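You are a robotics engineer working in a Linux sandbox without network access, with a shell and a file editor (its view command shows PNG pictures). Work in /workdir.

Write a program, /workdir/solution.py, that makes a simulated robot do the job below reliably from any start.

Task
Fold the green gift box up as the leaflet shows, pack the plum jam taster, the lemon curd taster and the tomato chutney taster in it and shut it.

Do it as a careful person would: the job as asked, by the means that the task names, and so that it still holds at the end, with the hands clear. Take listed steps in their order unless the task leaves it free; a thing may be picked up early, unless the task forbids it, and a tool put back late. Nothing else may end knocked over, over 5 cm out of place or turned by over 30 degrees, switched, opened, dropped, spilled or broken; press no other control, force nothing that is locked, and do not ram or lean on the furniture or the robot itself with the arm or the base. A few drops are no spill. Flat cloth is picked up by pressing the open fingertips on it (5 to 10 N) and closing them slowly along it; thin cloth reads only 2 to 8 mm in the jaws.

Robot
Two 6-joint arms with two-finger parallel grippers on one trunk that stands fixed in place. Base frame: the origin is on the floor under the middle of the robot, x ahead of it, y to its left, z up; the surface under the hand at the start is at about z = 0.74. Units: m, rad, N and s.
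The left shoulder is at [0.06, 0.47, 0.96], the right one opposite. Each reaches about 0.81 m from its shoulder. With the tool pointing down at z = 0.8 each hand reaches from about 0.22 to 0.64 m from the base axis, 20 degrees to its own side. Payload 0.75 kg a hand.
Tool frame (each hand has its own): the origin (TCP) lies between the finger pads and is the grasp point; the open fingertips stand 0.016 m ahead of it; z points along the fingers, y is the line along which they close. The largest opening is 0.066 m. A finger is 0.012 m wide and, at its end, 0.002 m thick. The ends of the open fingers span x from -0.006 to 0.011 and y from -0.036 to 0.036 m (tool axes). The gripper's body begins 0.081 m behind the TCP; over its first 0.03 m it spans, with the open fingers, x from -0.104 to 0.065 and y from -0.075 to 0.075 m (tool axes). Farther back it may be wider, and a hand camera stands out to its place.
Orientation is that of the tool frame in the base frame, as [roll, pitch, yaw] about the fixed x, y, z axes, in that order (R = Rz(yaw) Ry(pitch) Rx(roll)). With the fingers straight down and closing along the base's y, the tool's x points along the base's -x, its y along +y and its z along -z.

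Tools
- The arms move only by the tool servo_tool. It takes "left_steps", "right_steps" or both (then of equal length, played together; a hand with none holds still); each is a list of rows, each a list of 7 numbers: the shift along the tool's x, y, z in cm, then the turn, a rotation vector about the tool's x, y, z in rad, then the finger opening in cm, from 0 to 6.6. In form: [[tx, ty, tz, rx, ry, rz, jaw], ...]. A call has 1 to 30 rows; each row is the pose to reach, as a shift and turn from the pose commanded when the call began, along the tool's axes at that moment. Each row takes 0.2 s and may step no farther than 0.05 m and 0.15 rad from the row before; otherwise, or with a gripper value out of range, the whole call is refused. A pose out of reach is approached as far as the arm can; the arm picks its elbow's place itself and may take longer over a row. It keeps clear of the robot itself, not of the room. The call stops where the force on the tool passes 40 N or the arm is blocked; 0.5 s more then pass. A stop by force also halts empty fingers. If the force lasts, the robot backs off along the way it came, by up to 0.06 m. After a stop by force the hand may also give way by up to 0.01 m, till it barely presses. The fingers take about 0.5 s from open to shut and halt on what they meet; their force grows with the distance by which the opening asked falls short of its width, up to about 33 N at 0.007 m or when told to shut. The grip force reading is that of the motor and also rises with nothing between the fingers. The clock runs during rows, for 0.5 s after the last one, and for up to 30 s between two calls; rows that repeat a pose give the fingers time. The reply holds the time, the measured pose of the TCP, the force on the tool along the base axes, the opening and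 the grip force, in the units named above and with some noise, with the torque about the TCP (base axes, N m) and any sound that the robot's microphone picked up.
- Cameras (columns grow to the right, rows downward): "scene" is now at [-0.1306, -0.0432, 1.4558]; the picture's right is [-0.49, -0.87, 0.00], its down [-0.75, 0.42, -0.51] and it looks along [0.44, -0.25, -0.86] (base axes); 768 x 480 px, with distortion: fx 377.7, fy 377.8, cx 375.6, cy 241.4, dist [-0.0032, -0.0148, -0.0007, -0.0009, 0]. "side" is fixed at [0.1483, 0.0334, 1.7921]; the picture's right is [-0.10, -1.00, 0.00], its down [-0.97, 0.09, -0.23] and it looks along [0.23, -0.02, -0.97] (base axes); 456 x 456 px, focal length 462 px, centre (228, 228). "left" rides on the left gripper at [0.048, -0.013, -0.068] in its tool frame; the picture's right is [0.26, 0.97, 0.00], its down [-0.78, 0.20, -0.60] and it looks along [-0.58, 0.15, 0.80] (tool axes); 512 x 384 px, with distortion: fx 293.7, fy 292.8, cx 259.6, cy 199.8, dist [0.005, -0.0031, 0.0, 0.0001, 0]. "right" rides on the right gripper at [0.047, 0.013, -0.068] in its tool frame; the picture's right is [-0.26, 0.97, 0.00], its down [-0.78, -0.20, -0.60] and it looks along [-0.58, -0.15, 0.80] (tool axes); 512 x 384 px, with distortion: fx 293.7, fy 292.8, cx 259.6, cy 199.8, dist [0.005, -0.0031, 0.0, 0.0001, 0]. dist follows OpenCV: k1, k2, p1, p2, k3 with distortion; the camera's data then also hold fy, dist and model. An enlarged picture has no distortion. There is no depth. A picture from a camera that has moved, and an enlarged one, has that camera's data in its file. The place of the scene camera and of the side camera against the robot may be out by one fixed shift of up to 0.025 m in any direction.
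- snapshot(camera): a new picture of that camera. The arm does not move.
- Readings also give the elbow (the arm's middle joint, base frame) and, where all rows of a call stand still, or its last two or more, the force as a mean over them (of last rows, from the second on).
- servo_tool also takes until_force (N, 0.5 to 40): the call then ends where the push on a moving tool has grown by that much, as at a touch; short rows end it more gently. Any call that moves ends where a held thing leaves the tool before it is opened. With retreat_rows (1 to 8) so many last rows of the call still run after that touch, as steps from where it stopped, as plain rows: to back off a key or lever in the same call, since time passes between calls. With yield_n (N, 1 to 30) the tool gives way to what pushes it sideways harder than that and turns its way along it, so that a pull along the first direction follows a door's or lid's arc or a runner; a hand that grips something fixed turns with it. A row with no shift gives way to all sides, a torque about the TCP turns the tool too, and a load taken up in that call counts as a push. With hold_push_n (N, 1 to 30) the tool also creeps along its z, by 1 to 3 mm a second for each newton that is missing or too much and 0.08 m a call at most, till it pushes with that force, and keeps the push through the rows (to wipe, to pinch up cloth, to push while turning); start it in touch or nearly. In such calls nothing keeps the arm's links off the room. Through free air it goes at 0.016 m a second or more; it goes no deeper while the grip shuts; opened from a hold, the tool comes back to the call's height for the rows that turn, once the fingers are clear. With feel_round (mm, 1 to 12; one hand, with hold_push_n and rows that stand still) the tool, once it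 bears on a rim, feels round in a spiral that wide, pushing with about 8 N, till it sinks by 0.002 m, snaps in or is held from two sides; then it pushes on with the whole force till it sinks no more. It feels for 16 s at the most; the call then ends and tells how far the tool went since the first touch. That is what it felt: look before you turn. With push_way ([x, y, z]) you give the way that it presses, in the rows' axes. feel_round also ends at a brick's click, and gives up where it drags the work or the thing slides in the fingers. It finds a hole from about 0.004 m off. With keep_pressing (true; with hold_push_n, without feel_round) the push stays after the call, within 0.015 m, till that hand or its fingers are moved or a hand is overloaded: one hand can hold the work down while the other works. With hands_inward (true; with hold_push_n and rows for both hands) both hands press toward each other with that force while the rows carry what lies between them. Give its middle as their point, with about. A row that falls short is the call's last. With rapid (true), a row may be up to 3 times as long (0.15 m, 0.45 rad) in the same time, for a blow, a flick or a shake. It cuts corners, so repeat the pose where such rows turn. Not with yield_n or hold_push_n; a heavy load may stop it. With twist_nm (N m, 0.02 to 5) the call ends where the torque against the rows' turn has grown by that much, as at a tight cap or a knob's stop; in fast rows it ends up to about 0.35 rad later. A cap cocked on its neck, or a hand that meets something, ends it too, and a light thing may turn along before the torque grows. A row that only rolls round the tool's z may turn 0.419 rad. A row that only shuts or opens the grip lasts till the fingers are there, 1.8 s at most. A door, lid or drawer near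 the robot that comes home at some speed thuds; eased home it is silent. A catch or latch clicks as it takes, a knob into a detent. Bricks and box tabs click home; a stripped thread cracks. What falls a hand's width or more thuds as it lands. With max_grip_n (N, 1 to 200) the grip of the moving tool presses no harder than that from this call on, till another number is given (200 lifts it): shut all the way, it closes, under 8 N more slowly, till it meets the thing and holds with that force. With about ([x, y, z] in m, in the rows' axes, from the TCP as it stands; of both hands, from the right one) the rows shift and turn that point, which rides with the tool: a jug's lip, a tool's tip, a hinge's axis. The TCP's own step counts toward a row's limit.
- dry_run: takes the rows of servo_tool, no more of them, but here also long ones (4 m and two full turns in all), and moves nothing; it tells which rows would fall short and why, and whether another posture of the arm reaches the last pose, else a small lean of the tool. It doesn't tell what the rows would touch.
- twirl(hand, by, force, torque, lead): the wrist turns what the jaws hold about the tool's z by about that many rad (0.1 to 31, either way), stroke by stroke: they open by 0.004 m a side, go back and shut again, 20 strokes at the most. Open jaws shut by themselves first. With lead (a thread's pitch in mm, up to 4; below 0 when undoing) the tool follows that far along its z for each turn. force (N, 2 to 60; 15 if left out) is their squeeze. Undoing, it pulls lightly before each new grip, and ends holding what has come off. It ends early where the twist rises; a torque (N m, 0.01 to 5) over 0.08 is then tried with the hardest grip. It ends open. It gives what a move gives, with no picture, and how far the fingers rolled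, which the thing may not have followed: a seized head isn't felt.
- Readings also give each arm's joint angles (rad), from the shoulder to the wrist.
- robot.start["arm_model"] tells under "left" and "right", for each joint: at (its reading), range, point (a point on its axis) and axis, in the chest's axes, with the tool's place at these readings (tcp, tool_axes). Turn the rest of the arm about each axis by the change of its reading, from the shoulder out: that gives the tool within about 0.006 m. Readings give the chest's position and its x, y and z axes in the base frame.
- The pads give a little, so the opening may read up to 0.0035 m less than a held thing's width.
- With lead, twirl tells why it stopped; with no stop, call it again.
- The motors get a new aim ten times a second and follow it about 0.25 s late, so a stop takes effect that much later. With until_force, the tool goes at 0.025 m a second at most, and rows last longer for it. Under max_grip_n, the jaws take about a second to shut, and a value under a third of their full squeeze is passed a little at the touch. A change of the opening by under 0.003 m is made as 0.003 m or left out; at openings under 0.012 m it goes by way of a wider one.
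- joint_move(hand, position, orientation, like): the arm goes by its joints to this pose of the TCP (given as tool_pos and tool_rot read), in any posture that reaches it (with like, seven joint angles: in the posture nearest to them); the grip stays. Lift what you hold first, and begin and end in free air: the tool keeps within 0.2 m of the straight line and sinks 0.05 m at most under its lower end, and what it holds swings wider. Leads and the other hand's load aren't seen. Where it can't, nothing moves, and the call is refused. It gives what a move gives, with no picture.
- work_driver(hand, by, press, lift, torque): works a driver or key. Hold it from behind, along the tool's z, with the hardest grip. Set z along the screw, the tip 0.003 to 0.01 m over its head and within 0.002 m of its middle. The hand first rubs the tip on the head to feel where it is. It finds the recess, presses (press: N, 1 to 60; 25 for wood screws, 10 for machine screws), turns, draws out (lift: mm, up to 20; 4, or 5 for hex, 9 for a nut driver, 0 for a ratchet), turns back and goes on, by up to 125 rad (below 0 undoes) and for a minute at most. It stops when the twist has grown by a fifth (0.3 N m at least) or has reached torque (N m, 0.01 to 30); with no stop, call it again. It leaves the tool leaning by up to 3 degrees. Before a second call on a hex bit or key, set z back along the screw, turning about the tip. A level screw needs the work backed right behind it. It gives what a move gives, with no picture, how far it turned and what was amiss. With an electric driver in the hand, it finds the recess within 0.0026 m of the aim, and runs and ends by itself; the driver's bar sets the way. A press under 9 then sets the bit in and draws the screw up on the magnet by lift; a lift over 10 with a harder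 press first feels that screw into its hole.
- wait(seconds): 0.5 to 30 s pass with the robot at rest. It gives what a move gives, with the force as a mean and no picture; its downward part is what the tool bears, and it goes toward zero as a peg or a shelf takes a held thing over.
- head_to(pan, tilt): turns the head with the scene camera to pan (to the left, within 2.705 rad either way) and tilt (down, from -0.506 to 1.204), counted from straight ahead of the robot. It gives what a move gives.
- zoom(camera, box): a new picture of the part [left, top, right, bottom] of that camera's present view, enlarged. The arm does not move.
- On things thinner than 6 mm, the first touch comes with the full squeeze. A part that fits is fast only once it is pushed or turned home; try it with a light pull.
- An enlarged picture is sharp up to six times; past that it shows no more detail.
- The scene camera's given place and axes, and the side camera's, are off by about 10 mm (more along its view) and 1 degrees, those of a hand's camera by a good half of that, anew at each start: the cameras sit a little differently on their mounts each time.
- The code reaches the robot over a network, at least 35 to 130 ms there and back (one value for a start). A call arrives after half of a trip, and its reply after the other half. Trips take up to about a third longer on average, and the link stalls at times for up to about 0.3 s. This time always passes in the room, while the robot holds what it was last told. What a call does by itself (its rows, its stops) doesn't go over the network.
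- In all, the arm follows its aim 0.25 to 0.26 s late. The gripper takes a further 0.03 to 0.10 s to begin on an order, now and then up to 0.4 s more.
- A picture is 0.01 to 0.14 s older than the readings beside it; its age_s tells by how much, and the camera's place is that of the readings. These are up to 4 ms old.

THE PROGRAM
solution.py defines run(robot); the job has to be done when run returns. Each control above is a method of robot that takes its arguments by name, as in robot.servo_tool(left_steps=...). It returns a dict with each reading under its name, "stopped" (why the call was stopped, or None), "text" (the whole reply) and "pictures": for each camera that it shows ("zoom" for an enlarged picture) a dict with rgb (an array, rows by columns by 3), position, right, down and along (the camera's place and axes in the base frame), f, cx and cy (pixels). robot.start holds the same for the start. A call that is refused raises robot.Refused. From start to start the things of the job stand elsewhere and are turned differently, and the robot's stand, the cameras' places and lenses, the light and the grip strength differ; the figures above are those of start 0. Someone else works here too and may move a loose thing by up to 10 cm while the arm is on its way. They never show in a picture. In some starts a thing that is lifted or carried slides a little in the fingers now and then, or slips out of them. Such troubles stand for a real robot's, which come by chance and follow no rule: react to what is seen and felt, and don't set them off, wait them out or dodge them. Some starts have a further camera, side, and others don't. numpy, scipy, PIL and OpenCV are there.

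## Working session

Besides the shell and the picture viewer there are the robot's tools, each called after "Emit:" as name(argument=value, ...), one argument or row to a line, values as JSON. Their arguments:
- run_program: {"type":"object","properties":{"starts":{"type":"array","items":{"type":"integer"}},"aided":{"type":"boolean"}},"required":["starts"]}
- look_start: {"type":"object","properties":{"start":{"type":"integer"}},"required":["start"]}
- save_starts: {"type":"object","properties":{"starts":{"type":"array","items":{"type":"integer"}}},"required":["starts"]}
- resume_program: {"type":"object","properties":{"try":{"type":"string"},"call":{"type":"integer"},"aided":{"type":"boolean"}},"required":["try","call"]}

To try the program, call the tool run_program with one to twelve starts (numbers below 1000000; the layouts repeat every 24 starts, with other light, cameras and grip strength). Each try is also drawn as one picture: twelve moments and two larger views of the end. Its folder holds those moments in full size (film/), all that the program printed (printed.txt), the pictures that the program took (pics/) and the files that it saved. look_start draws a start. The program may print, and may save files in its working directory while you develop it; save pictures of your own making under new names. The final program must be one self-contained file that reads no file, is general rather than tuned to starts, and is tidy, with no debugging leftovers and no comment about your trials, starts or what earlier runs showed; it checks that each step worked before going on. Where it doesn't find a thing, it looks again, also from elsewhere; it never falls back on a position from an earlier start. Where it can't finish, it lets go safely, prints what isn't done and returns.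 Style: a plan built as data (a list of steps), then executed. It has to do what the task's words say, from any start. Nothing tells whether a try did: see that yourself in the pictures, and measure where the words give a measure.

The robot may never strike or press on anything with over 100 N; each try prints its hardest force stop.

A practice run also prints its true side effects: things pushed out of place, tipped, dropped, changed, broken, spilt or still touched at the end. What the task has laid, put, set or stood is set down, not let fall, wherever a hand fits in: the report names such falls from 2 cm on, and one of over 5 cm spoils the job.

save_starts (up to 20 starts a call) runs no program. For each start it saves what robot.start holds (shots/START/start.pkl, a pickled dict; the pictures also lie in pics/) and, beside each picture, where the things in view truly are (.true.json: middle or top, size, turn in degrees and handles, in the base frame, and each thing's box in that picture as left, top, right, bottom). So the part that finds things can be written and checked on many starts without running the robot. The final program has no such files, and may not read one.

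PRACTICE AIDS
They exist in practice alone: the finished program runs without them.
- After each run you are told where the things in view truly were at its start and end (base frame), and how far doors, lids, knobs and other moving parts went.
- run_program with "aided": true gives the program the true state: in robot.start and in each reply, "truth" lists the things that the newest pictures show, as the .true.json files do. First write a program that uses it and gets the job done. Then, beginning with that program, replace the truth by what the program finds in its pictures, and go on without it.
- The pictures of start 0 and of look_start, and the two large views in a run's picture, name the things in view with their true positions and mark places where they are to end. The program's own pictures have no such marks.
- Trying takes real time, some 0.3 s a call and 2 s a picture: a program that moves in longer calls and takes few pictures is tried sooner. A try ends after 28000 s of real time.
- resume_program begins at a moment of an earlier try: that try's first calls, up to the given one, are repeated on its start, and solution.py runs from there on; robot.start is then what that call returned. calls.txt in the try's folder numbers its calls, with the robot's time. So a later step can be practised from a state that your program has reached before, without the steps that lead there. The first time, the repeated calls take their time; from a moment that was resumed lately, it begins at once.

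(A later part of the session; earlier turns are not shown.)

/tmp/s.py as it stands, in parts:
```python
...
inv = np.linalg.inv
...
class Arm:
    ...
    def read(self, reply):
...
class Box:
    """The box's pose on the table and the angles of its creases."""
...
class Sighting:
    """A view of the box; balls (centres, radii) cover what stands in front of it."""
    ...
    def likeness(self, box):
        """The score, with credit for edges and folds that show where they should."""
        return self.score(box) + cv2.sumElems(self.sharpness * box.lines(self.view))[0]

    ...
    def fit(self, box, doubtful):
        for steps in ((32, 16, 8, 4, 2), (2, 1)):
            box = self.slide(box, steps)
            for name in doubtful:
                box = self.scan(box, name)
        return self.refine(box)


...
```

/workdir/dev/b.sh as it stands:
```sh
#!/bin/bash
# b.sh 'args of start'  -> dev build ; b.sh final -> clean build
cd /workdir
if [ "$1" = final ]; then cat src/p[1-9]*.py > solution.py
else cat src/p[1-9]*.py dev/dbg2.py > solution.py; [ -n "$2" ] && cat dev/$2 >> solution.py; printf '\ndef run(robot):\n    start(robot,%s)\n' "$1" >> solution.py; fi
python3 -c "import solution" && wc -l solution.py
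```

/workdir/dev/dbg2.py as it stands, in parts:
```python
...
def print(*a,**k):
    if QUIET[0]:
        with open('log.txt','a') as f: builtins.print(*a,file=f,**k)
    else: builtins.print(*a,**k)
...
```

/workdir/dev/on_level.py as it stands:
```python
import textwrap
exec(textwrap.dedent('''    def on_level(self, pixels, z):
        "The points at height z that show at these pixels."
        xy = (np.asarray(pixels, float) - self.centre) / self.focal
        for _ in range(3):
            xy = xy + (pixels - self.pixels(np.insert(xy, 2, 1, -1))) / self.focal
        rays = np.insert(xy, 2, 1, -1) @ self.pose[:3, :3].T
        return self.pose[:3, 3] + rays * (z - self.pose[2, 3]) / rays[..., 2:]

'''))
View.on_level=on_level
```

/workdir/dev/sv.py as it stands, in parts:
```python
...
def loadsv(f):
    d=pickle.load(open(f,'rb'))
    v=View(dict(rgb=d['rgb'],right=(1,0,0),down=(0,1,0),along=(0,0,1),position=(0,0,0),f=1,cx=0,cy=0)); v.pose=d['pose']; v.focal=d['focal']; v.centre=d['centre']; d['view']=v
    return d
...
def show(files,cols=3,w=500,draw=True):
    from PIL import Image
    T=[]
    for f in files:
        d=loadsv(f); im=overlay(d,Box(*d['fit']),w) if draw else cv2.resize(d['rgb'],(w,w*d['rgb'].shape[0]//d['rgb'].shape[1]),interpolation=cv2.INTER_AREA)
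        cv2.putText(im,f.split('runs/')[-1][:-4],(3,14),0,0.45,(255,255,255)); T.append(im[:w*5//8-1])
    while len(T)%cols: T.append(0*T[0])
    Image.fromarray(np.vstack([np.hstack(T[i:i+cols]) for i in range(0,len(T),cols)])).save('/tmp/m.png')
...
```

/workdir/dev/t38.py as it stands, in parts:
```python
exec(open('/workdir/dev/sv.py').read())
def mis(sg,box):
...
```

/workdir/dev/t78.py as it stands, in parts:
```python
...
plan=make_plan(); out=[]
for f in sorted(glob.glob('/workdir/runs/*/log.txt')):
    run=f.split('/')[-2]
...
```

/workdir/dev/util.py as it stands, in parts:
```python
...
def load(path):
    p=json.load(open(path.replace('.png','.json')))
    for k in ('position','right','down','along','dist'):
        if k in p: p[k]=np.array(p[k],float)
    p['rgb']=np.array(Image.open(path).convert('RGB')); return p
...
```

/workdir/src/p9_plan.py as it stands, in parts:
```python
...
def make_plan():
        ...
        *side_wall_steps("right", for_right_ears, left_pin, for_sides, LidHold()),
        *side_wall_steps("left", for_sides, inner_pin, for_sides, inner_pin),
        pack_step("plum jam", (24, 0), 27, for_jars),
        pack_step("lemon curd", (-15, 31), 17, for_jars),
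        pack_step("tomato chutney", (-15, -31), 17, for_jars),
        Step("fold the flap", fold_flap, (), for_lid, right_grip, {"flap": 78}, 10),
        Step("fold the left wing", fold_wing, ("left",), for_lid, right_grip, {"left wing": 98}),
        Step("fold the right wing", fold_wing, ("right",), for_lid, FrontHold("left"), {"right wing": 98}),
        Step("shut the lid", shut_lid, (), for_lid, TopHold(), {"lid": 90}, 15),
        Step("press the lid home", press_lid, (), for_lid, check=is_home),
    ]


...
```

```bash
cd /workdir; cat dev/tr.sh; dev/tr.sh 133_start208 895 930 | cut -c1-170; echo; dev/tr.sh 133_start202 981 992 | cut -c1-170; echo; dev/tr.sh 133_start213 969 1009 | cut -c1-170; cat dev/t76.py | head -40
```

```text
#!/bin/bash
awk -v a=$2 -v b=$3 '$1>=a && $1<=b' /workdir/runs/$1/trace.txt | sed 's/^\([0-9]*\) \([a-z_]\{1,8\}\)[a-z_]*:[0-9]*/\1 \2/; s/ p0,0,0//g; s/-0\([, ]\)/0\1/g' | cut -c1-${4:-140}
895 shut_lid L[-45,10,85] m2.1,0.9,-0.3 p0,0,-4 F2,-1,2 w60 R|F14 m-1,-1,0 box-2,-7,1,-1
896 shut_lid L[-45,10,85] m1.4,0.6,-0.7 p-1,0,-3 F2,1,3 w60 R|F14 m-1,-1,0 box-2,-7,1,-1 l=67
897 shut_lid L[-53,10,75] m-1.9,-0.1,-0.9 p-2,1,-2 F0,3,3 w66 R|F13 m-1,-1,0 box-2,-7,1,-1 l=79
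898 shut_lid L[-53,10,75] m-2.1,-0.4,-0.7 p-1,1,-1 F0,4,1 w66 R|F13 m-1,-1,0 box-2,-7,1,-1 tf=78
899 shut_lid L[-53,10,75] m-2.7,-0.1,-0.4 p-1,1,-1 F-1,3,3 w66 R|F14 m-1,-1,0 box-2,-7,1,-1
900 shut_lid L[-53,10,75] m-2.5,-0.3,-0.1 p0,0,-1 F-2,4,2 w66 R|F13 m-1,-1,0 box-2,-7,1,-1
901 shut_lid L[-55,10,67] m-0.7,-1.7,3.6 p0,0,-2 F-4,5,7 w66 R|F13 m-1,-1,0 box-2,-7,1,-1 l=84 tf=63
902 shut_lid L[-55,10,67] m-0.3,-1.5,3.0 p1,-1,-4 F-4,5,9 w66 R|F13 m-1,-1,0 box-2,-7,1,-1 tf=61
903 shut_lid L[-55,10,67] m-0.3,-1.5,2.9 p1,-1,-4 F-4,4,8 w66 R|F14 m-1,-1,0 box-2,-7,1,-1
904 shut_lid L[-55,10,67] m-0.5,-1.6,2.9 p1,-1,-4 F-4,4,8 w66 R|F14 m-1,-1,0 box-2,-7,1,-1
905 shut_lid L[-55,10,67] m-0.4,-1.6,2.6 p1,-1,-4 F-4,4,7 w66 R|F14 m-1,-1,0 box-2,-7,1,-1 fw=91
906 shut_lid L[-55,10,147] m0.5,-0.9,0.6 F0,0,-2 w66 R|F14 m-1,-1,0 box-2,-7,1,-1 l=53 tf=65
907 perform R|F14 m-1,-1,0 box-2,-7,1,-1
909 release R[-5,-104,184] m1.5,1.7,2.5 F0,-1,-2 w0 box-3,-6,1,-1
910 release R[-5,-104,184] m-96.6,-470.0,239.4 F0,0,-2 w0 box-3,-6,1,-1
911 release box-3,-6,1,-1
913 take R[-27,-587,314] m10.4,453.4,50.6 F-1,-1,0 w0 box-3,-8,1,-1
914 take R[-16,-134,365] m7.8,6.0,-257.1 F-2,-2,0 w0 box-3,-8,1,-1
916 take R[-5,-91,77] m-1.1,1.0,0.1 F-2,-2,1 w0 box-3,-8,1,-1
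917 take R[-5,-91,77] m-0.0,1.5,-0.2 F-2,-2,1 w0 box-3,-8,1,-1
918 take R[-5,-91,77] m0.7,-0.9,-1.4 F1,2,-2 w0 box-3,-8,1,-1
919 take R[-5,-91,77] m0.1,-0.2,0.9 F2,3,-2 w0 box-3,-8,1,-1
920 take R[-5,-91,69] m-1.7,-1.0,0.2 p0,0,-15 F2,4,15 w0 box-3,-8,1,-1
922 reopen_l L[-13,394,308] m6.1,-262.2,-178.9 F0,-1,1 w66 R|F14 m-2,-1,0 box-2,-8,2,-2
923 reopen_l L[-15,99,116] m-1.0,-0.2,-0.1 F1,1,2 w0 R|F15 m-2,-1,0 box-2,-8,2,-2
924 reopen_l L[-15,99,116] m-0.1,-0.7,-0.5 F0,0,1 w0 R|F15 m-2,-1,0 box-2,-8,2,-2
925 reopen_l L[69,77,153] m-0.1,1.1,0.6 F-3,0,1 w0 R|F15 m-2,-1,0 box-2,-9,2,-2 l=43
926 reopen_l L[69,77,153] m1.1,1.0,0.7 F-3,0,1 w0 R|F15 m-2,-1,0 box-2,-9,2,-2
927 reopen_l L[28,130,168] m-0.5,1.4,0.0 F0,0,-2 w0 R|F15 m-2,-1,0 box-2,-9,2,-2
928 reopen_l R|F15 m-2,-1,0 box-2,-9,1,-2
930 release R[-5,-104,184] m0.5,2.0,1.6 F0,0,-1 w0 box-4,-7,1,-1

982 reopen_l L[-17,393,308] m7.9,-260.9,-183.5 F-1,1,1 w66 R|F14 m2,0,-1 box3,-1,2,0
983 reopen_l L[-17,99,112] m-0.6,-0.3,-0.8 F-2,1,1 w0 R|F14 m1,0,-1 box2,-2,2,0
984 reopen_l L[-17,99,112] m0.9,-0.7,-0.1 F2,-1,-3 w0 R|F14 m1,0,-1 box2,-2,2,0
985 reopen_l L[-17,99,112] m-1.3,-0.5,0.7 F0,0,-3 w0 R|F13 m2,-1,-1 box2,-2,1,0
986 reopen_l L[-17,99,112] m-0.1,-0.1,0.2 F2,0,-2 w0 R|F15 m2,-1,-1 box2,-2,1,0
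987 reopen_l L[69,77,153] m0.2,1.9,0.7 F-4,2,1 w0 R|F16 m2,-1,-1 box3,-2,2,0 llw=118 l=-10
988 reopen_l L[69,77,153] m1.8,2.1,1.1 F-3,2,1 w0 R|F15 m2,-1,-1 box4,-2,2,0
989 reopen_l L[28,130,168] m0.2,-0.4,-1.3 F0,0,-2 w0 R|F15 m2,-1,-1 box4,-2,1,0 llw=97 l=4 bw=89
990 reopen_l R|F16 m2,-1,-1 box4,-2,1,0
992 shut_lid L[-38,391,304] m-7.1,-304.5,26.9 F-3,3,-2 w0 R|F16 m2,-1,-1 box-11,-2,1,1

970 reopen_l L[-14,395,307] m1.2,-262.9,-195.9 F2,0,2 w66 R|F12 m-1,-4,-3 box-2,-1,2,-1
971 reopen_l L[-22,99,99] m1.2,2.3,-0.9 F-1,0,1 w0 R|F12 m-1,-4,-3 box-2,-1,2,-1
972 reopen_l L[-22,99,99] m0.6,0.5,0.3 F-1,-1,1 w0 R|F12 m-1,-4,-3 box-2,-1,2,-1
973 reopen_l L[69,77,153] m-0.2,0.3,-1.6 F-4,1,0 w0 R|F14 m-1,-5,-3 box-2,-2,1,-1 l=42
974 reopen_l L[69,77,153] m1.2,0.1,-0.8 F-3,1,1 w0 R|F13 m-1,-5,-3 box-2,-2,1,-1
975 reopen_l L[28,130,168] m-1.0,0.4,-0.8 F0,1,-2 w0 R|F14 m-1,-5,-3 box-2,-2,1,-1
976 reopen_l R|F15 m-1,-5,-3 box-2,-2,1,-1
978 shut_lid L[-18,393,302] m-8.8,-377.9,-116.5 F-2,3,0 w0 R|F15 m-1,-5,-3 box-4,-2,2,-1
979 shut_lid L[-24,10,159] m-0.5,1.3,0.2 F1,1,1 w56 R|F13 m-1,-5,-3 box-4,-2,1,-1
980 shut_lid L[-24,10,159] m-0.1,0.6,-0.2 F-2,4,-1 w56 R|F14 m-1,-5,-3 box-4,-2,1,-1
981 shut_lid L[-24,10,134] m1.2,-1.1,0.3 F0,-1,1 w56 R|F14 m-1,-5,-3 box-4,-2,1,-1 tf=70
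982 shut_lid L[-14,10,120] m-2.4,-2.9,3.3 F0,-2,2 w42 R|F13 m-1,-5,-3 box-4,-2,1,-1 tf=106
983 shut_lid L[-14,10,120] m-2.4,-2.6,1.3 p1,0,-3 F0,-2,2 w42 R|F13 m-1,-5,-3 box-4,-2,1,-1 l=44 tf=107
984 shut_lid L[-14,10,120] m-1.5,-2.6,1.3 p1,0,-4 F0,-4,0 w42 R|F12 m-1,-5,-3 box-4,-2,1,-1
985 shut_lid L[-14,10,120] m-1.5,-2.5,1.3 p1,0,-4 F-1,-3,0 w42 R|F13 m-1,-5,-3 box-4,-2,1,-1
986 shut_lid L[-18,10,106] m-2.7,-2.2,-0.4 p1,1,-4 F-1,-4,1 w42 R|F12 m-1,-5,-3 box-4,-2,1,-1 l=54 tf=115
987 shut_lid L[-18,10,106] m-2.4,-2.1,-0.2 p1,1,-3 F-1,-5,1 w42 R|F14 m-1,-5,-3 box-4,-2,1,-1
988 shut_lid L[-18,10,106] m-2.7,-2.5,0.0 p2,2,-3 F-1,-6,0 w42 R|F13 m-1,-5,-3 box-4,-2,1,-1
989 shut_lid L[-18,10,106] m-2.1,-2.4,0.2 p2,2,-3 F-2,-5,1 w42 R|F12 m-1,-5,-3 box-4,-2,1,-1
990 shut_lid L[-22,10,95] m3.5,2.7,-0.9 p2,2,-3 F-2,-2,2 w42 R|F11 m0,-5,-3 box2,-2,1,-3 l[-16,32,22] l=63
991 shut_lid L[-22,10,95] m3.1,2.6,-1.1 p1,2,-2 F-1,-1,2 w42 R|F12 m0,-5,-3 box2,-2,1,-3
992 shut_lid L[-22,10,95] m0.9,3.5,-1.9 p0,2,0 F-2,-1,1 w42 R|F13 m0,-5,-3 box2,-2,1,-3 tf=111
993 shut_lid L[-22,10,95] m0.0,3.4,-2.0 p0,2,1 F-2,0,1 w42 R|F12 m0,-5,-3 box2,-2,1,-3
994 shut_lid L[-26,10,86] m1.0,1.3,1.3 p0,1,1 F-1,0,3 w45 R|F13 m0,-5,-3 box2,-2,1,-3 l=65 tf=107
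995 shut_lid L[-26,10,86] m0.1,1.2,-0.2 p1,0,0 F0,2,2 w45 R|F13 m0,-5,-3 box2,-2,1,-3
996 shut_lid L[-45,10,85] m4.9,-1.7,2.9 p1,-1,0 F2,-4,-1 w60 R|F14 m0,-5,-3 box2,-2,1,-3 tf=104
997 shut_lid L[-45,10,85] m1.4,-0.9,1.8 p0,0,-1 F3,-2,0 w60 R|F13 m0,-5,-3 box2,-2,1,-3
998 shut_lid L[-45,10,85] m0.2,-0.6,1.1 p-1,0,-2 F2,-4,0 w60 R|F13 m0,-5,-3 box2,-2,1,-3 l=67
999 shut_lid L[-53,10,75] m-2.2,1.6,-2.9 p0,0,-3 F-2,3,2 w66 R|F13 m0,-5,-3 box2,-2,1,-3 l=80 tf=98
1000 shut_lid L[-53,10,75] m-1.3,0.3,-2.9 p0,0,-1 F0,1,0 w66 R|F14 m0,-5,-3 box2,-2,1,-3
1001 shut_lid L[-53,10,75] m-0.6,0.9,-2.6 p-1,1,2 F-2,3,0 w66 R|F14 m0,-5,-3 box2,-2,1,-3
1002 shut_lid L[-53,10,75] m1.0,2.6,-1.6 p-1,1,4 F-1,2,0 w66 R|F13 m0,-5,-3 box2,-2,1,-3
1003 shut_lid L[-55,10,67] m-0.8,-0.5,2.1 p-1,1,4 F-2,4,2 w66 R|F12 m0,-5,-3 box2,-2,1,-3 l=85 tf=94
1004 shut_lid L[-55,10,67] m-0.9,-0.9,1.7 p0,0,1 F-3,3,2 w66 R|F15 m0,-5,-3 box2,-2,1,-3
1005 shut_lid L[-55,10,67] m-0.7,-1.2,0.4 p0,0,0 F-3,1,2 w66 R|F13 m0,-5,-3 box2,-2,1,-3
1006 shut_lid L[-55,10,67] m-0.2,-1.8,-0.3 p0,0,0 F-2,3,2 w66 R|F13 m0,-5,-3 box2,-2,1,-3
1007 shut_lid L[-55,10,147] m0.5,0.8,0.4 F-1,0,-2 w66 R|F13 m0,-5,-3 box2,-2,1,-3 l=80 tf=98
1008 perform R|F12 m0,-5,-3 box2,-2,1,-3
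import glob,re,numpy as np
for f in sorted(glob.glob('/workdir/runs/*/trace.txt'),key=lambda p:int(p.split('/')[-2].split('_')[0])):
    st={'l':0,'tf':0,'bw':90}; path=[]
    for l in open(f):
        for k,v in re.findall(r' (l|tf|bw|llw|rlw)=(-?\d+)',l): st[k]=int(v)
        if 'shut_lid' in l:
            L,F=np.radians([st['l']+st['bw']-90,st['tf']]); m=re.search(r'L\[(.*?)\] m(\S+) p(\S+)',l); b=re.search(r'box(\S+)',l)
            if m: path.append((56.5-(st['bw']-90)*1.13-109.1*np.sin(L)-59*np.sin(L+F),66.6+109.1*np.cos(L)+59*np.cos(L+F),st['l'],st['tf'],m[2],m[3],b and b[1],st.get('llw'),st.get('rlw')))
    for a,b in zip(path,path[1:]):
        if a[1]>=66>b[1]:
            t=(a[1]-66)/(a[1]-b[1]); print(f.split('/')[-2],'margin %.1f'%(a[0]+t*(b[0]-a[0])+53.5),a[2:4],b[2:]); break
```

```bash
cd /workdir; cat src/p3_box.py; grep -n "class Sighting" -A125 src/p5_find.py
```

```text
# ---------------------------------------------------------------- the box

CARD = 3.0
JAR_WIDTH, JAR_HEIGHT = 43.0, 38.0
LEFT, RIGHT = 1, -1


class Panel:
    """A piece of the blank, in the flat blank's frame: u toward the lid, v to the left, z up."""

    def __init__(self, parent, point, axis, outline):
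        self.parent, self.axis = parent, np.array(axis, float)
        self.point = np.array([*point, CARD / 2])
        outline = np.array(outline, float)
        after = np.roll(outline, -1, 0)
        area = np.sum(outline[:, 0] * after[:, 1] - outline[:, 1] * after[:, 0])
        self.outline = outline if area > 0 else outline[::-1]


def both_sides(half):
    return half + [(u, -v) for u, v in half[::-1]]


def make_panels():
    panels = {
        "floor": Panel(None, (0, 0), (0, 0, 0), both_sides([(-56.5, 93.2), (56.5, 93.2)])),
        "front": Panel("floor", (-56.5, 0), (0, 1, 0), both_sides(
            [(-110.7, 2.5), (-113.5, 7.2), (-120.5, 10), (-120.5, 90), (-56.5, 90)])),
        "back": Panel("floor", (56.5, 0), (0, -1, 0), both_sides([(56.5, 90), (121.6, 90)])),
        "lid": Panel("back", (121.6, 0), (0, -1, 0), both_sides([(121.6, 82.2), (230.7, 82.2)])),
        "flap": Panel("lid", (230.7, 0), (0, -1, 0), both_sides(
            [(230.7, 77), (267.7, 77), (276, 75.3), (283.3, 70.6), (288, 63.4), (289.7, 55)])),
    }
    for side, name in ((LEFT, "left "), (RIGHT, "right ")):
        def add(key, parent, v, outline):
            panels[name + key] = Panel(parent, (0, side * v), (side, 0, 0), [(a, side * b) for a, b in outline])

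        add("front ear", "front", 90,
            [(-118.5, 90), (-116.5, 117), (-102, 141.5), (-63.5, 141.5), (-60, 138), (-60, 90)])
        add("back ear", "back", 90, [(119.5, 90), (117.5, 117), (103, 141.5), (63.5, 141.5), (60, 138), (60, 90)])
        add("outer", "floor", 93.2, [(-57.5, 93.2), (-57.5, 158.3), (57.5, 158.3), (57.5, 93.2)])
        add("top", name + "outer", 158.3, [(-53.5, 158.3), (-53.5, 165.1), (53.5, 165.1), (53.5, 158.3)])
        add("inner", name + "top", 165.1, [(-53.5, 165.1), (-51.3, 226.7), (51.3, 226.7), (53.5, 165.1)])
        add("wing", "lid", 82.2, [(124, 82.2), (125, 90), (129, 100), (136, 110), (146, 120), (159, 130),
                                  (170, 137.5), (204.5, 137.5), (224.5, 82.2)])
    return panels


PANELS = make_panels()


def frame(name, angles):
    """Where a panel has gone from its place in the flat blank, with the creases at these angles."""
    panel = PANELS[name]
    if panel.parent is None:
        return np.eye(4)
    return frame(panel.parent, angles) @ hinged(panel.point, panel.axis, angles.get(name, 0.0))


def within(outline, points):
    """Which points lie in a polygon."""
    a, b = outline, np.roll(outline, -1, 0)
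    u, v = points[:, :1], points[:, 1:2]
    crossed = ((a[:, 1] > v) != (b[:, 1] > v)) & (
        u < a[:, 0] + (v - a[:, 1]) * (b[:, 0] - a[:, 0]) / (b[:, 1] - a[:, 1] + 1e-12))
    return crossed.sum(1) % 2 == 1


def rim_points(panel, step=4.0):
    """Points round a panel with the rim's direction and outward normal."""
    points, along = [], []
    for a, b in zip(panel.outline, np.roll(panel.outline, -1, 0)):
        count = int(round(norm(b - a) / step))
        for t in (np.arange(count) + 0.5) / max(count, 1):
            points.append([*(a + t * (b - a)), CARD])
            along.append([*unit(b - a), 0])
    along = np.array(along)
    return np.array(points), along, np.cross(along, (0, 0, 1))


def blank_rim():
    """The part of the flat blank's rim that has bare table beside it."""
    points, along, outward = (np.vstack(part) for part in zip(*map(rim_points, PANELS.values())))
    covered = np.any([within(panel.outline, points + d * outward) for panel in PANELS.values() for d in (1, 4, 8)], 0)
    tabs = (np.abs(points[:, 1]) > 226) & (np.abs(np.abs(points[:, 0]) - 29) < 14)
    keep = ~covered & ~tabs
    return points[keep], along[keep], outward[keep]


BLANK_RIM = blank_rim()


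def face_points(panel, step):
    """A grid of points in a panel's middle plane."""
    low, high = panel.outline.min(0), panel.outline.max(0)
    axes = [np.linspace(a + 1, b - 1, 2 + int((b - a) / step)) for a, b in zip(low, high)]
    grid = np.stack(np.meshgrid(*axes, CARD / 2), -1).reshape(-1, 3)
    return grid[within(panel.outline, grid)]


def fit_blank(view, T, reaches=(40, 30, 20, 12, 8, 5, 3, 3)):
    """Refine T, the flat blank's pose in the camera's axes; also gives the rim points that were found."""
    points, along, outward = BLANK_RIM
    depth = norm(T[:3, 3])
    x, prior = np.zeros(6), np.array([15, 15, 15, 0.04, 0.04, 0.04])
    for reach in reaches:
        M = twist(x) @ T
        in_camera = carry(M, points)
        at, normal = view.normals(in_camera, along @ M[:3, :3].T, outward @ M[:3, :3].T)
        found, score = find_edges(view.green, at, normal, reach, card_to_wood)
        good = (score > 1) & (in_camera[:, 2] > 0.1 * depth)
        seen = points[good], found[good], normal[good]

        def residual(x):
            return np.sum((view.pixels(carry(twist(x) @ T, seen[0])) - seen[1]) * seen[2], 1)

        x, _ = solve_robust(residual, x, prior, max(0.7, reach / 3))
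    close = np.abs(residual(x)) < 1.2
    return twist(x) @ T, tuple(part[close] for part in seen)


def calibrate(arms, views, blanks):
    """Fit the errors of the arms' joints, of their stand and of the scene camera, and the blank's places,
    to pictures of the flat blank."""
    spread = np.r_[[0.02] * 3, [0.03] * 3, 1e-6, 0.001, 0.002, 0.008, 0.008, 0.01]
    prior = np.r_[spread, spread, [15] * 3, [0.02] * 3, 2, 0.007, 0.007, np.tile([50, 50, 0.1], len(blanks))]
    middle = flat_pose(340, 100, 0)

    def unpack(x):
        stand = middle @ twist([0, 0, *x[30:33], 0]) @ inv(middle)
        places = [B @ twist([u, v, 0, 0, 0, turn]) for B, (u, v, turn) in zip(blanks, x[33:].reshape(-1, 3))]
        return dict(zip(HANDS, x[:24].reshape(2, 2, 6))), twist(x[24:30]), stand, places

    def residual(x):
        errors, scene_error, stand, places = unpack(x)
        parts = []
        for place, view in ((place, view) for place, own in zip(places, views) for view in own):
            if view.hand:
                arm, (offset, droop) = arms[view.hand], errors[view.hand]
                camera = stand @ arm.chain(view.q + offset + droop * view.load)[0] @ arm.mount
            else:
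                camera = view.given @ scene_error
            points, found, normal = view.rim
            parts.append(np.sum((view.pixels(carry(inv(camera) @ place, points)) - found) * normal, 1) / 6)
        return np.concatenate(parts)

    x = np.zeros(len(prior))
    for scale in (10, 3, 1, 0.5):
        x, _ = solve_robust(residual, x, prior, scale)
    if 6 * np.median(np.abs(residual(x))) > 1.2:
        raise Failed("the pictures of the blank disagree")
    errors, scene_error, stand, places = unpack(x)
    for hand, (offset, droop) in errors.items():
        arms[hand].offset, arms[hand].droop, arms[hand].stand = offset, droop, stand
    return scene_error, places[-1]
138:class Sighting:
139-    """A view of the box; balls (centres, radii) cover what stands in front of it."""
140-
141-    def __init__(self, view, balls=((), ())):
142-        self.view = view
143-        self.clear = clear = np.ones(view.green.shape, np.uint8)
144-        for centre, radius in zip(*balls):
145-            centre = carry(inv(view.pose), centre)
146-            cv2.circle(clear, np.int32(view.pixels(centre)), int(radius * view.focal[0] / max(centre[2], 1)), 0, -1)
147-        green, brown = view.green > 0.04, view.green < -0.045
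148-        self.evidence = (green.astype(np.float32) - (brown | (clear & ~green & (view.bright > 110)).astype(bool)))
149-        self.evidence *= view.bright > 12
150-        shades = np.log(view.smooth + 8)
151-        slope = np.sqrt(np.sum(cv2.Sobel(shades, -1, 1, 0) ** 2 + cv2.Sobel(shades, -1, 0, 1) ** 2, -1))
152-        self.sharpness = (np.clip(cv2.dilate(slope, np.ones((2, 2), np.uint8)) / 2.4, 0, 1) - 0.25) * clear
153-
154-    def score(self, box):
155-        """How many more green pixels than others the box covers."""
156-        return cv2.sumElems(self.evidence * box.drawn(self.view))[0]
157-
158-    def likeness(self, box):
159-        """The score, with credit for edges and folds that show where they should."""
160-        return self.score(box) + cv2.sumElems(self.sharpness * box.lines(self.view))[0]
161-
162-    def slide(self, box, steps):
163-        """Shift and turn the box while that makes it cover more green."""
164-        best = self.score(box)
165-        for step in steps:
166-            for _ in range(12):
167-                tried = [box.changed(step * way * (1, 1, 0.4)) for way in np.vstack([np.eye(3), -np.eye(3)])]
168-                scores = [self.score(other) for other in tried]
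169-                if max(scores) <= best:
170-                    break
171-                best, box = max(scores), tried[np.argmax(scores)]
172-        return box
173-
174-    def search(self, box, count=3):
175-        """The likeliest places for the box round about, one for each of the best turns."""
176-        faces, places = Box(np.eye(4), box.angles).faces()[::2], []
177-
178-        def score(other):
179-            return cv2.sumElems(self.evidence * silhouette(self.view, [carry(other.pose, face) for face in faces]))[0]
180-
181-        for turn in range(-60, 61, 15):
182-            shifts = itertools.product(range(-140, 141, 35), range(-175, 176, 35), [turn])
183-            places.append(max(map(box.changed, shifts), key=score))
184-        return sorted(places, key=score)[-count:]
185-
186-    def scan(self, box, name):
187-        """Try one crease at all angles; without evidence it keeps the one it has."""
188-        angles = np.arange(-9.0, 126, 3)
189-        scores = [self.likeness(box.changed(angles={name: angle})) - 1.5 * abs(angle - box.angles[name])
190-                  for angle in angles]
191-        return box.changed(angles={name: angles[np.argmax(scores)]})
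192-
193-    def refine(self, box):
194-        """Fit pose and angles to the edges of the green faces; also gives the share of those in sight that fit."""
195-        view, camera = self.view, inv(self.view.pose)
196-        prior, x = np.r_[10, 10, 4, np.full(len(PANELS), 2.0)], np.zeros(3 + len(PANELS))
197-
198-        def model(x):
199-            return box.changed(x[:3], {name: box.angles[name] + change for name, change in zip(PANELS, x[3:])})
200-
201-        for reach in (6, 4, 3):
202-            middle, along, outward, across = model(x).cuts()
203-            lift = CARD / 2 * np.sign(np.sum(across * (view.pose[:3, 3] - middle), 1))[:, None]
204-            at, normal = view.normals(carry(camera, middle + lift * across),
205-                                      *(d @ camera[:3, :3].T for d in (along, outward)))
206-            image = model(x).drawn(view)
207-            inside, outside = (map_coordinates(image, (at + d * normal).T[::-1], order=0) for d in (-2.5, 2))
208-            found, score = find_edges(view.green, at, normal, reach, card_to_wood)
209-            shown = (inside > outside) & ~model(x).hides(view.pose[:3, 3], middle)
210-            good = shown & (score > 1)
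211-
212-            def residual(x):
213-                middle, _, _, across = model(x).cuts()
214-                return np.sum((view.project(middle + lift * across) - found) * normal, 1)[good] / 3
215-
216-            x, _ = solve_robust(residual, x, prior, reach / 9, 2)
217-        unhidden = shown & (map_coordinates(self.clear, at.T[::-1], order=0) > 0)
218-        return model(x), np.sum(np.abs(residual(x)) < 0.5) / (np.sum(unhidden | good) + 10)
219-
220-    def fit(self, box, doubtful):
221-        for steps in ((32, 16, 8, 4, 2), (2, 1)):
222-            box = self.slide(box, steps)
223-            for name in doubtful:
224-                box = self.scan(box, name)
225-        return self.refine(box)
226-
227-
228-def lid_lies_flush(view, box):
229-    """Does the lid's face run evenly up to the front wall's cut edge? A raised lid shows its fold behind that."""
230-    u, v = np.meshgrid(np.arange(-76, 45, 0.5), np.r_[-75:-59, 60:76])
231-    strips = carry(box.pose, np.stack([u, v, np.full_like(u, 66)], -1)).reshape(2, 16, -1, 3)
232-    pixels = np.moveaxis(view.project(strips), -1, 0)[::-1]
233-    green = map_coordinates(view.green, pixels, order=1).mean(1)[:, :68]
234-    shade = np.median(map_coordinates(np.log(view.bright + 10), pixels, order=1), 1)
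235-    behind = np.array([own[edge:edge + 160] for own, edge in zip(shade, green.argmin(1))])
236-    steps = cv2.dilate(np.abs(behind[:, 4:] - behind[:, :-4]), np.ones((1, 5), np.uint8)).min(0)
237-    distance = np.arange(len(steps)) / 2
238-    return np.all(green.min(1) < 0) and np.all((distance < 5) | (steps < np.interp(distance, (5, 8), (0.35, 0.1))))
239-
240-
241-SHADES = np.float32([(1 / 3, 1 / 3, 1 / 3), (0.5, 0, -0.5), (0.5, -1, 0.5)])  # brightness, warmth, redness
242-# Each label's warmth beyond that of its lid, and its redness.
243-LABELS = {"plum jam": (-0.17, 0.33), "lemon curd": (0.1, -0.3), "tomato chutney": (0.2, 0.3)}
244-
245-
246-def find_jar(view, name, low, high, foot):
247-    """Where between low and high the jar stands on the level foot, or None. Its lid shows as two circles
248-    round a label of its own hue."""
249-    def smear(image, kernel):
250-        return cv2.filter2D(np.float32(image), -1, np.float32(kernel), borderType=cv2.BORDER_CONSTANT)
251-
252-    chart = Chart(view, foot + JAR_HEIGHT, np.subtract(low, 25), np.add(high, 25), 1.0)
253-    shades = np.log(chart.sample(view.smooth) + 15) @ SHADES.T
254-    slopes = (cv2.Sobel(shades, -1, 1, 0) + 1j * cv2.Sobel(shades, -1, 0, 1)) * (1, 1, 2)
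255-    grain = np.sum(slopes ** 2, -1) / (np.sum(np.abs(slopes) ** 2, -1) + 0.16 ** 2)
256-    y, x = np.mgrid[-25:26, -25:26]
257-    radius, roundness = np.hypot(x, y), []
258-    for size in (0.92, 1, 1.08):
259-        rings = 1.5 * (np.abs(radius / size - 14) < 1.5) + (np.abs(radius / size - 20.7) < 1.7)
260-        pattern = rings * np.exp(2j * np.arctan2(y, x)) / rings.sum()
261-        roundness.append(smear(grain.real, pattern.real) + smear(grain.imag, pattern.imag))
262-    roundness = np.max(roundness, 0)
263-    label, lid = (band / band.sum() for band in (np.abs(radius - 10) < 2.3, np.abs(radius - 17.5) < 1.5))
```

```bash
cd /workdir; ls runs | wc -l; ls runs/*/sv*.pkl | wc -l; sed -n 60,137p src/p5_find.py; sed -n 1,60p src/p2_vision.py; cat dev/sv.py
```

```text
232
3467

CUTS = {name: cut_edges(panel) for name, panel in PANELS.items()}
CREASES = {name: crease_points(panel) for name, panel in PANELS.items()}


def silhouette(view, faces):
    image = np.zeros(view.green.shape, np.uint8)
    for corners in faces:
        cv2.fillPoly(image, [np.int32(16 * view.project(corners))], 1, shift=4)
    return image


class Box:
    """The box's pose on the table and the angles of its creases."""

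    def __init__(self, pose, angles=None):
        self.pose, self.angles = pose, dict.fromkeys(PANELS, 0.0) | (angles or {})

    def changed(self, shift=(0, 0, 0), angles=None):
        """A copy, shifted by (u, v, degrees) and with some creases at other angles."""
        return Box(self.pose @ twist([*shift[:2], 0, 0, 0, np.radians(shift[2])]), self.angles | (angles or {}))

    def is_shut(self):
        return self.angles["lid"] > 65

    def frames(self):
        frames = {None: self.pose}
        for name, panel in PANELS.items():
            frames[name] = frames[panel.parent] @ hinged(panel.point, panel.axis, self.angles[name])
        return [frames[name] for name in PANELS]

    def points(self):
        return np.vstack([carry(F, face_points(panel, 10)) for F, panel in zip(self.frames(), PANELS.values())])

    def cuts(self):
        """Middle, direction, outward normal and thickness direction of each piece of cut edge."""
        parts = [(carry(F, points), along @ F[:3, :3].T, outward @ F[:3, :3].T, np.tile(F[:3, 2], (len(points), 1)))
                 for F, (points, along, outward) in zip(self.frames(), CUTS.values())]
        return [np.vstack(part) for part in zip(*parts)]

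    def hides(self, eye, points):
        """Which points lie behind a panel, seen from eye."""
        hidden = np.zeros(len(points), bool)
        for F, panel in zip(self.frames(), PANELS.values()):
            E, P = (carry(inv(F), p) - (0, 0, CARD / 2) for p in (eye, points))
            behind = np.flatnonzero(P[:, 2] * np.sign(E[2]) < -0.5)
            hidden[behind] |= within(panel.outline, E + (P[behind] - E) * E[2] / (E[2] - P[behind, 2:]))
        return hidden

    def faces(self):
        """The corners of both faces of each panel."""
        return [carry(F, np.insert(panel.outline, 2, z, 1))
                for F, panel in zip(self.frames(), PANELS.values()) for z in (0, CARD)]

    def drawn(self, view):
        """1 where the view should show green card, 0 on cut edges and elsewhere."""
        image = silhouette(view, self.faces())
        middle, along, outward, across = self.cuts()
        eye = view.pose[:3, 3]
        shown = np.sum(outward * (eye - middle), 1) > 0.2 * norm(eye - middle, axis=1)
        shown[shown] = ~self.hides(eye, middle[shown])
        corners = [(middle + a * along + b * across)[shown] for a, b in ((-2, -1.2), (2, -1.2), (2, 1.2), (-2, 1.2))]
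        for quad in np.int32(16 * view.project(np.stack(corners, 1))):
            cv2.fillConvexPoly(image, quad, 0, shift=4)
        return image

    def lines(self, view):
        """1 where the view should show a cut edge or a sharp fold."""
        middle, along, _, _ = self.cuts()
        ends = [np.stack([middle - 2 * along, middle + 2 * along], 1)]
        ends += [carry(F, CREASES[name][:, None] + np.outer((-2, 2), PANELS[name].axis))
                 for F, name in zip(self.frames(), PANELS) if self.angles[name] > 35]
        ends = np.vstack(ends)
        shown = ends[~self.hides(view.pose[:3, 3], ends.mean(1))]
        return cv2.polylines(np.zeros(view.green.shape, np.uint8), np.int32(16 * view.project(shown)),
                             False, 1, 4, shift=4)




# ---------------------------------------------------------------- pictures

class View:
    """A picture with its camera; given is the camera's pose as the robot tells it."""

    def __init__(self, picture):
        self.rgb, self.hand = picture["rgb"], None
        axes = np.c_[picture["right"], picture["down"], picture["along"]]
        self.given = pose(spin(rotvec(axes)), 1000 * np.array(picture["position"]))
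        self.pose = self.given
        self.focal = np.array([picture["f"], picture.get("fy", picture["f"])])
        self.centre = np.array([picture["cx"], picture["cy"]])
        self.dist = picture.get("dist")
        self.smooth = smooth = cv2.GaussianBlur(self.rgb.astype(np.float32), (0, 0), 0.8)
        self.green = (smooth[..., 1] - smooth[..., 0]) / (smooth.sum(-1) + 40)
        self.bright = smooth.max(-1)

    def pixels(self, points):
        """Where points, given in the camera's axes, show."""
        xy = points[..., :2] / np.maximum(points[..., 2:], 1.0)
        if self.dist is not None:
            k1, k2, p1, p2, _ = self.dist
            x, y = xy[..., 0], xy[..., 1]
            r2 = np.minimum(x * x + y * y, 2)
            gain = 1 + k1 * r2 + k2 * r2 * r2
            xy = np.stack([x * gain + 2 * p1 * x * y + p2 * (r2 + 2 * x * x),
                           y * gain + p1 * (r2 + 2 * y * y) + 2 * p2 * x * y], -1)
        return self.centre + self.focal * xy

    def project(self, points):
        return self.pixels(carry(inv(self.pose), points))

    def normals(self, points, along, outward):
        """Pixels of edge points (camera axes) and the edges' outward normals in the picture."""
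        at = self.pixels(points)
        tangent = self.pixels(points + 0.1 * along) - at
        normal = np.c_[tangent[:, 1], -tangent[:, 0]] / (norm(tangent, axis=1)[:, None] + 1e-9)
        side = np.sum(normal * (self.pixels(points + 0.1 * outward) - at), 1)
        return at, normal * np.where(side < 0, -1, 1)[:, None]


def find_edges(channel, at, normal, reach, rate):
    """Search along each normal for the step that rate() likes best; gives its pixel and its score."""
    steps = np.arange(-reach - 3, reach + 3.1, 0.5)
    line = at[:, None] + steps[None, :, None] * normal[:, None]
    profile = map_coordinates(channel, [line[..., 1], line[..., 0]], order=1, cval=np.nan)
    inside, outside = profile[:, :-12], profile[:, 12:]
    score = np.nan_to_num(rate(inside, outside, profile[:, 8:-4] - profile[:, 4:-8]))
    score = score * np.exp(-0.5 * (steps[6:-6] / reach) ** 2)
    rows, best = np.arange(len(at)), score.argmax(1)
    window = profile[rows[:, None], best[:, None] + np.arange(13)]
    share = (window - window[:, -1:]) / (window[:, :1] - window[:, -1:] + 1e-9)
    shift = np.nan_to_num(steps[best] - 0.25 + 0.5 * np.clip(share, 0, 1).sum(1))
    return at + shift[:, None] * normal, score[rows, best]


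def card_to_wood(inside, outside, step):
    return -step / 0.02 * ((inside > 0.03) & (outside < -0.045))
exec(open('/workdir/dev/off2.py').read())
def loadsv(f):
    d=pickle.load(open(f,'rb'))
    v=View(dict(rgb=d['rgb'],right=(1,0,0),down=(0,1,0),along=(0,0,1),position=(0,0,0),f=1,cx=0,cy=0)); v.pose=d['pose']; v.focal=d['focal']; v.centre=d['centre']; d['view']=v
    return d
def overlay(d,box,w=500):
    v=d['view']; im=np.ascontiguousarray(v.rgb.copy())
    for F,p in zip(box.frames(),PANELS.values()):
        cv2.polylines(im,[np.int32(16*v.project(carry(F,np.insert(p.outline,2,CARD/2,1))))],True,(255,255,0),1,cv2.LINE_AA,4)
    return cv2.resize(im,(w,w*im.shape[0]//im.shape[1]),interpolation=cv2.INTER_AREA)
def show(files,cols=3,w=500,draw=True):
    from PIL import Image
    T=[]
    for f in files:
        d=loadsv(f); im=overlay(d,Box(*d['fit']),w) if draw else cv2.resize(d['rgb'],(w,w*d['rgb'].shape[0]//d['rgb'].shape[1]),interpolation=cv2.INTER_AREA)
        cv2.putText(im,f.split('runs/')[-1][:-4],(3,14),0,0.45,(255,255,255)); T.append(im[:w*5//8-1])
    while len(T)%cols: T.append(0*T[0])
    Image.fromarray(np.vstack([np.hstack(T[i:i+cols]) for i in range(0,len(T),cols)])).save('/tmp/m.png')
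if __name__=='__main__' and sys.argv[0].endswith('sv.py'):
    o=sys.argv[1].split(','); show([f'/workdir/runs/{a.split(":")[0]}/sv{n}.pkl' for a in sys.argv[2:] for n in a.split(':')[1].split(',')],int(o[0]),int(o[1]),len(o)<3)
```

```bash
cd /workdir; cat dev/off2.py; cat > dev/t79.py <<'EOF'
exec(open('/workdir/dev/sv.py').read())
import glob
for lf in sorted(glob.glob('/workdir/runs/*/log.txt'),key=lambda p:int(p.split('/')[-2].split('_')[0])):
    if int(lf.split('/')[-2].split('_')[0])<90: continue
    cur=None; prev=None
    for l in open(lf):
        if l.startswith('#'): cur=l
        m=re.match(r'  s(\d+) ',l)
        if m and cur and 'shut the lid' in cur and ' l=' in l:
            f=lf.replace('log.txt',f'sv{m[1]}.pkl')
            try: d=loadsv(f)
            except Exception as e: continue
            if d['true'].get('lid',80)<48: continue
            older=[p for p in glob.glob(lf.replace('log.txt','sv*.pkl')) if int(p.split('sv')[-1][:-4])<int(m[1])]
            if not older: continue
            P,A=pickle.load(open(max(older,key=lambda p:int(p.split('sv')[-1][:-4])),'rb'))['fit']
            sg=Sighting(d['view'],d['balls']); out=[]
            for lid,flap in ((90,88),(53,65)):
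                b,q=sg.fit(Box(P,A|{'lid':lid,'flap':flap}),['lid']); out.append(f"l{b.angles['lid']:.0f} q{q:.2f} {sg.likeness(b):.0f} e{np.round((inv(d['T'])@b.pose)[:2,3]).astype(int)}")
            print(f.split('runs/')[1][:-4],d['true'].get('lid'),d['true'].get('flap'),*out,sep=' | ')
EOF
dev/b.sh final; timeout 550 python3 dev/t79.py
```

```text
import pickle,json,sys,os,glob
exec(''.join(open(f).read() for f in sorted(glob.glob('/workdir/src/p[1-9]*.py'))))
np.set_printoptions(linewidth=200, suppress=True, precision=1)
S=lambda k: pickle.load(open(f'/workdir/shots/{k}/start.pkl','rb'))
def TR(k):
    o={}
    for c in('scene','side','left','right'):
        try:
            for t in json.load(open(f'/workdir/shots/{k}/pics/000_{c}.true.json'))['things']: o[t['name']]=t
        except FileNotFoundError: pass
    return o
exec(open('/workdir/dev/on_level.py').read())
2212 solution.py
093_start22/sv1023 | 91.1 | 88.5 | l97 q0.37 57857 e[ 1 -1] | l123 q0.36 56142 e[ 1 -1]
099_start8/sv929 | 90.7 | 88.9 | l97 q0.47 52914 e[-5 -1] | l123 q0.48 52080 e[-5 -1]
099_start7/sv1116 | 91.1 | 88.5 | l97 q0.12 91817 e[1 4] | l123 q0.11 90120 e[1 4]
101_start16/sv883 | 90.7 | 88.9 | l97 q0.63 61988 e[1 7] | l123 q0.65 60819 e[1 7]
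101_start1/sv996 | 91.2 | 88.4 | l97 q0.66 64014 e[ 6 -4] | l123 q0.69 62970 e[ 6 -4]
101_start3/sv982 | 91.3 | 88.3 | l97 q0.71 70372 e[-7  6] | l123 q0.71 69355 e[-7  6]
101_start10/sv927 | 90.9 | 88.7 | l96 q0.70 65221 e[-5  0] | l123 q0.72 64244 e[-4  0]
101_start9/sv924 | 91.2 | 88.4 | l97 q0.57 61658 e[4 2] | l123 q0.58 60504 e[4 2]
102_start11/sv1035 | 91.2 | 88.4 | l94 q0.69 70079 e[-1  2] | l123 q0.70 68860 e[-1  2]
102_start12/sv955 | 91.2 | 88.4 | l94 q0.71 64243 e[1 6] | l123 q0.72 63145 e[0 6]
102_start14/sv1023 | 90.2 | 89.4 | l95 q0.52 58751 e[-5  4] | l123 q0.51 57783 e[-5  4]
102_start13/sv1035 | 91.2 | 88.4 | l94 q0.61 57453 e[1 1] | l123 q0.61 56251 e[1 1]
103_start6/sv1065 | 90.0 | 89.6 | l94 q0.60 58818 e[6 3] | l123 q0.61 57386 e[6 3]
103_start0/sv1072 | 91.2 | 88.4 | l95 q0.57 63118 e[-2  2] | l123 q0.54 61770 e[-2  2]
103_start17/sv958 | 91.3 | 88.3 | l94 q0.70 71543 e[-7  4] | l123 q0.72 70663 e[-7  4]
103_start5/sv951 | 91.2 | 88.5 | l95 q0.63 63106 e[-3  1] | l123 q0.65 61604 e[-4  1]
103_start2/sv1022 | 91.2 | 88.4 | l94 q0.58 64358 e[7 3] | l123 q0.58 63135 e[6 3]
104_start31/sv970 | 91.3 | 88.4 | l94 q0.75 71737 e[4 5] | l123 q0.75 70511 e[4 5]
104_start32/sv994 | 90.3 | 89.3 | l94 q0.47 64811 e[-1  2] | l123 q0.47 63489 e[-1  2]
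104_start45/sv964 | 85.4 | 94.0 | l90 q0.35 94922 e[-1  0] | l123 q0.40 94340 e[0 1]
104_start44/sv936 | 91.2 | 88.4 | l94 q0.70 68183 e[0 3] | l123 q0.71 67000 e[0 3]
104_start28/sv993 | 91.1 | 88.6 | l94 q0.51 57087 e[1 0] | l123 q0.40 55548 e[1 0]
104_start42/sv1066 | 91.2 | 88.4 | l95 q0.55 59627 e[-1  2] | l123 q0.42 58061 e[-1  2]
104_start46/sv893 | 91.2 | 88.4 | l94 q0.70 67973 e[ 2 -2] | l123 q0.70 66673 e[ 2 -2]
104_start43/sv1016 | 91.2 | 88.4 | l94 q0.55 59812 e[0 2] | l123 q0.59 58547 e[0 2]
106_start107/sv1077 | 91.2 | 88.5 | l96 q0.52 113871 e[-2  1] | l123 q0.53 111896 e[-2  1]
106_start108/sv1056 | 91.1 | 88.5 | l95 q0.37 104724 e[-2  3] | l123 q0.35 102897 e[-1  2]
126_start193/sv985 | 84.2 | 95.0 | l90 q0.66 66387 e[ 9 -3] | l123 q0.70 66034 e[ 9 -3]
126_start205/sv987 | 81.9 | 96.8 | l93 q0.34 54404 e[1 0] | l123 q0.35 53967 e[1 0]
126_start213/sv1024 | 79.2 | 98.7 | l93 q0.65 66632 e[2 3] | l123 q0.67 65843 e[2 3]
133_start213/sv956 | 52.5 | 65.3 | l68 q0.42 67714 e[1 2] | l55 q0.55 68756 e[1 2]
133_start213/sv960 | None | None | l57 q0.47 126005 e[2 1] | l55 q0.55 127560 e[2 1]
133_start213/sv963 | 52.4 | 65.3 | l68 q0.37 125248 e[0 1] | l56 q0.48 126492 e[2 2]
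133_start213/sv969 | 52.4 | 65.3 | l69 q0.34 123996 e[2 0] | l56 q0.45 124205 e[2 2]
133_start213/sv1009 | 79.5 | 98.5 | l93 q0.67 121242 e[3 1] | l123 q0.49 120071 e[3 0]
133_start202/sv970 | 53.3 | 64.8 | l59 q0.18 119775 e[-3  1] | l57 q0.35 124252 e[-3  2]
133_start202/sv974 | None | 64.8 | l59 q0.34 119736 e[-3  1] | l56 q0.35 119989 e[-3  0]
133_start202/sv1027 | 79.3 | 98.6 | l84 q0.56 62910 e[-1  2] | l123 q0.63 62730 e[-1  2]
133_start208/sv908 | 53.1 | 64.6 | l62 q0.46 72076 e[3 7] | l57 q0.59 72843 e[2 7]
133_start208/sv912 | None | None | l59 q0.47 136671 e[3 7] | l56 q0.43 137732 e[3 7]
133_start208/sv933 | None | 64.8 | l44 q0.68 104621 e[5 8] | l44 q0.69 105896 e[4 8]
133_start208/sv952 | None | 64.9 | l45 q0.59 104354 e[4 8] | l45 q0.67 104982 e[4 8]
133_start208/sv974 | None | 64.9 | l45 q0.62 103690 e[5 7] | l43 q0.62 104310 e[5 7]
133_start205/sv1033 | 53.2 | 64.3 | l63 q0.21 16620 e[3 1] | l55 q0.25 17201 e[3 1]
133_start205/sv1042 | None | None | l62 q0.13 16856 e[2 1] | l57 q0.23 17243 e[2 1]
133_start205/sv1050 | 53.2 | 64.3 | l63 q0.27 16858 e[3 1] | l57 q0.36 17353 e[2 1]
133_start205/sv1060 | None | None | l61 q0.17 16857 e[2 3] | l56 q0.22 17265 e[2 1]
133_start205/sv1083 | None | None | l57 q0.13 21925 e[2 3] | l56 q0.16 22715 e[3 2]
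133_start205/sv1105 | None | None | l62 q0.17 21923 e[3 1] | l56 q0.20 22771 e[2 2]
```

```bash
cd /workdir; grep -n "is_shut" src/*; cat > dev/t80.py <<'EOF'
exec(open('/workdir/dev/sv.py').read())
for r,a,b in (('202',981,991),('213',969,977),('208',921,929),('208',933,948)):
    d=loadsv(f'/workdir/runs/133_start{r}/sv{b}.pkl'); P,A=pickle.load(open(f'/workdir/runs/133_start{r}/sv{a}.pkl','rb'))['fit']
    sg=Sighting(d['view'],d['balls']); print(r,d['true'].get('lid'),d['true'].get('flap'),d['true'].get('back'),A['back'])
    for lid,flap,db in ((22,78,['lid','flap']),(22,65,['lid','flap']),(22,65,['lid']),(55,65,['lid'])):
        bx,q=sg.fit(Box(P,A|{'lid':lid,'flap':flap}),db); print('  ',lid,flap,db,f"l{bx.angles['lid']:.0f} f{bx.angles['flap']:.0f} q{q:.2f} {sg.likeness(bx):.0f} e{np.round((inv(d['T'])@bx.pose)[:2,3]).astype(int)}")
show(['/workdir/runs/133_start202/sv991.pkl','/workdir/runs/133_start213/sv956.pkl','/workdir/runs/133_start205/sv1033.pkl'],3,520)
EOF
python3 dev/t80.py
```

```text
src/p5_find.py:82:    def is_shut(self):
src/p7_job.py:64:                    if agreement > (0.05 if box.is_shut() else 0.3) and apart(guess.pose, box.pose)[0] < 25]
202 4.1 64.9 89.1 89.5
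   22 78 ['lid', 'flap'] l3 f78 q0.32 52791 e[11  2]
   22 65 ['lid', 'flap'] l-7 f63 q0.13 48631 e[12  2]
   22 65 ['lid'] l9 f63 q0.39 52541 e[11  2]
   55 65 ['lid'] l81 f65 q0.15 42589 e[129  19]
213 42.2 65.4 89.5 89.5
   22 78 ['lid', 'flap'] l41 f77 q0.62 70569 e[4 2]
   22 65 ['lid', 'flap'] l45 f55 q0.67 71411 e[3 1]
   22 65 ['lid'] l44 f66 q0.56 70148 e[3 2]
   55 65 ['lid'] l44 f66 q0.56 70148 e[3 2]
208 42.6 64.8 89.6 89.5
   22 78 ['lid', 'flap'] l45 f58 q0.61 86212 e[4 7]
   22 65 ['lid', 'flap'] l45 f58 q0.61 86212 e[4 7]
   22 65 ['lid'] l43 f64 q0.67 86467 e[4 8]
   55 65 ['lid'] l43 f64 q0.67 86467 e[4 8]
208 42.6 64.9 89.5 89.5
   22 78 ['lid', 'flap'] l44 f57 q0.61 84582 e[4 8]
   22 65 ['lid', 'flap'] l44 f57 q0.61 84582 e[4 8]
   22 65 ['lid'] l44 f64 q0.64 84527 e[4 8]
   55 65 ['lid'] l44 f64 q0.62 84669 e[4 8]
```

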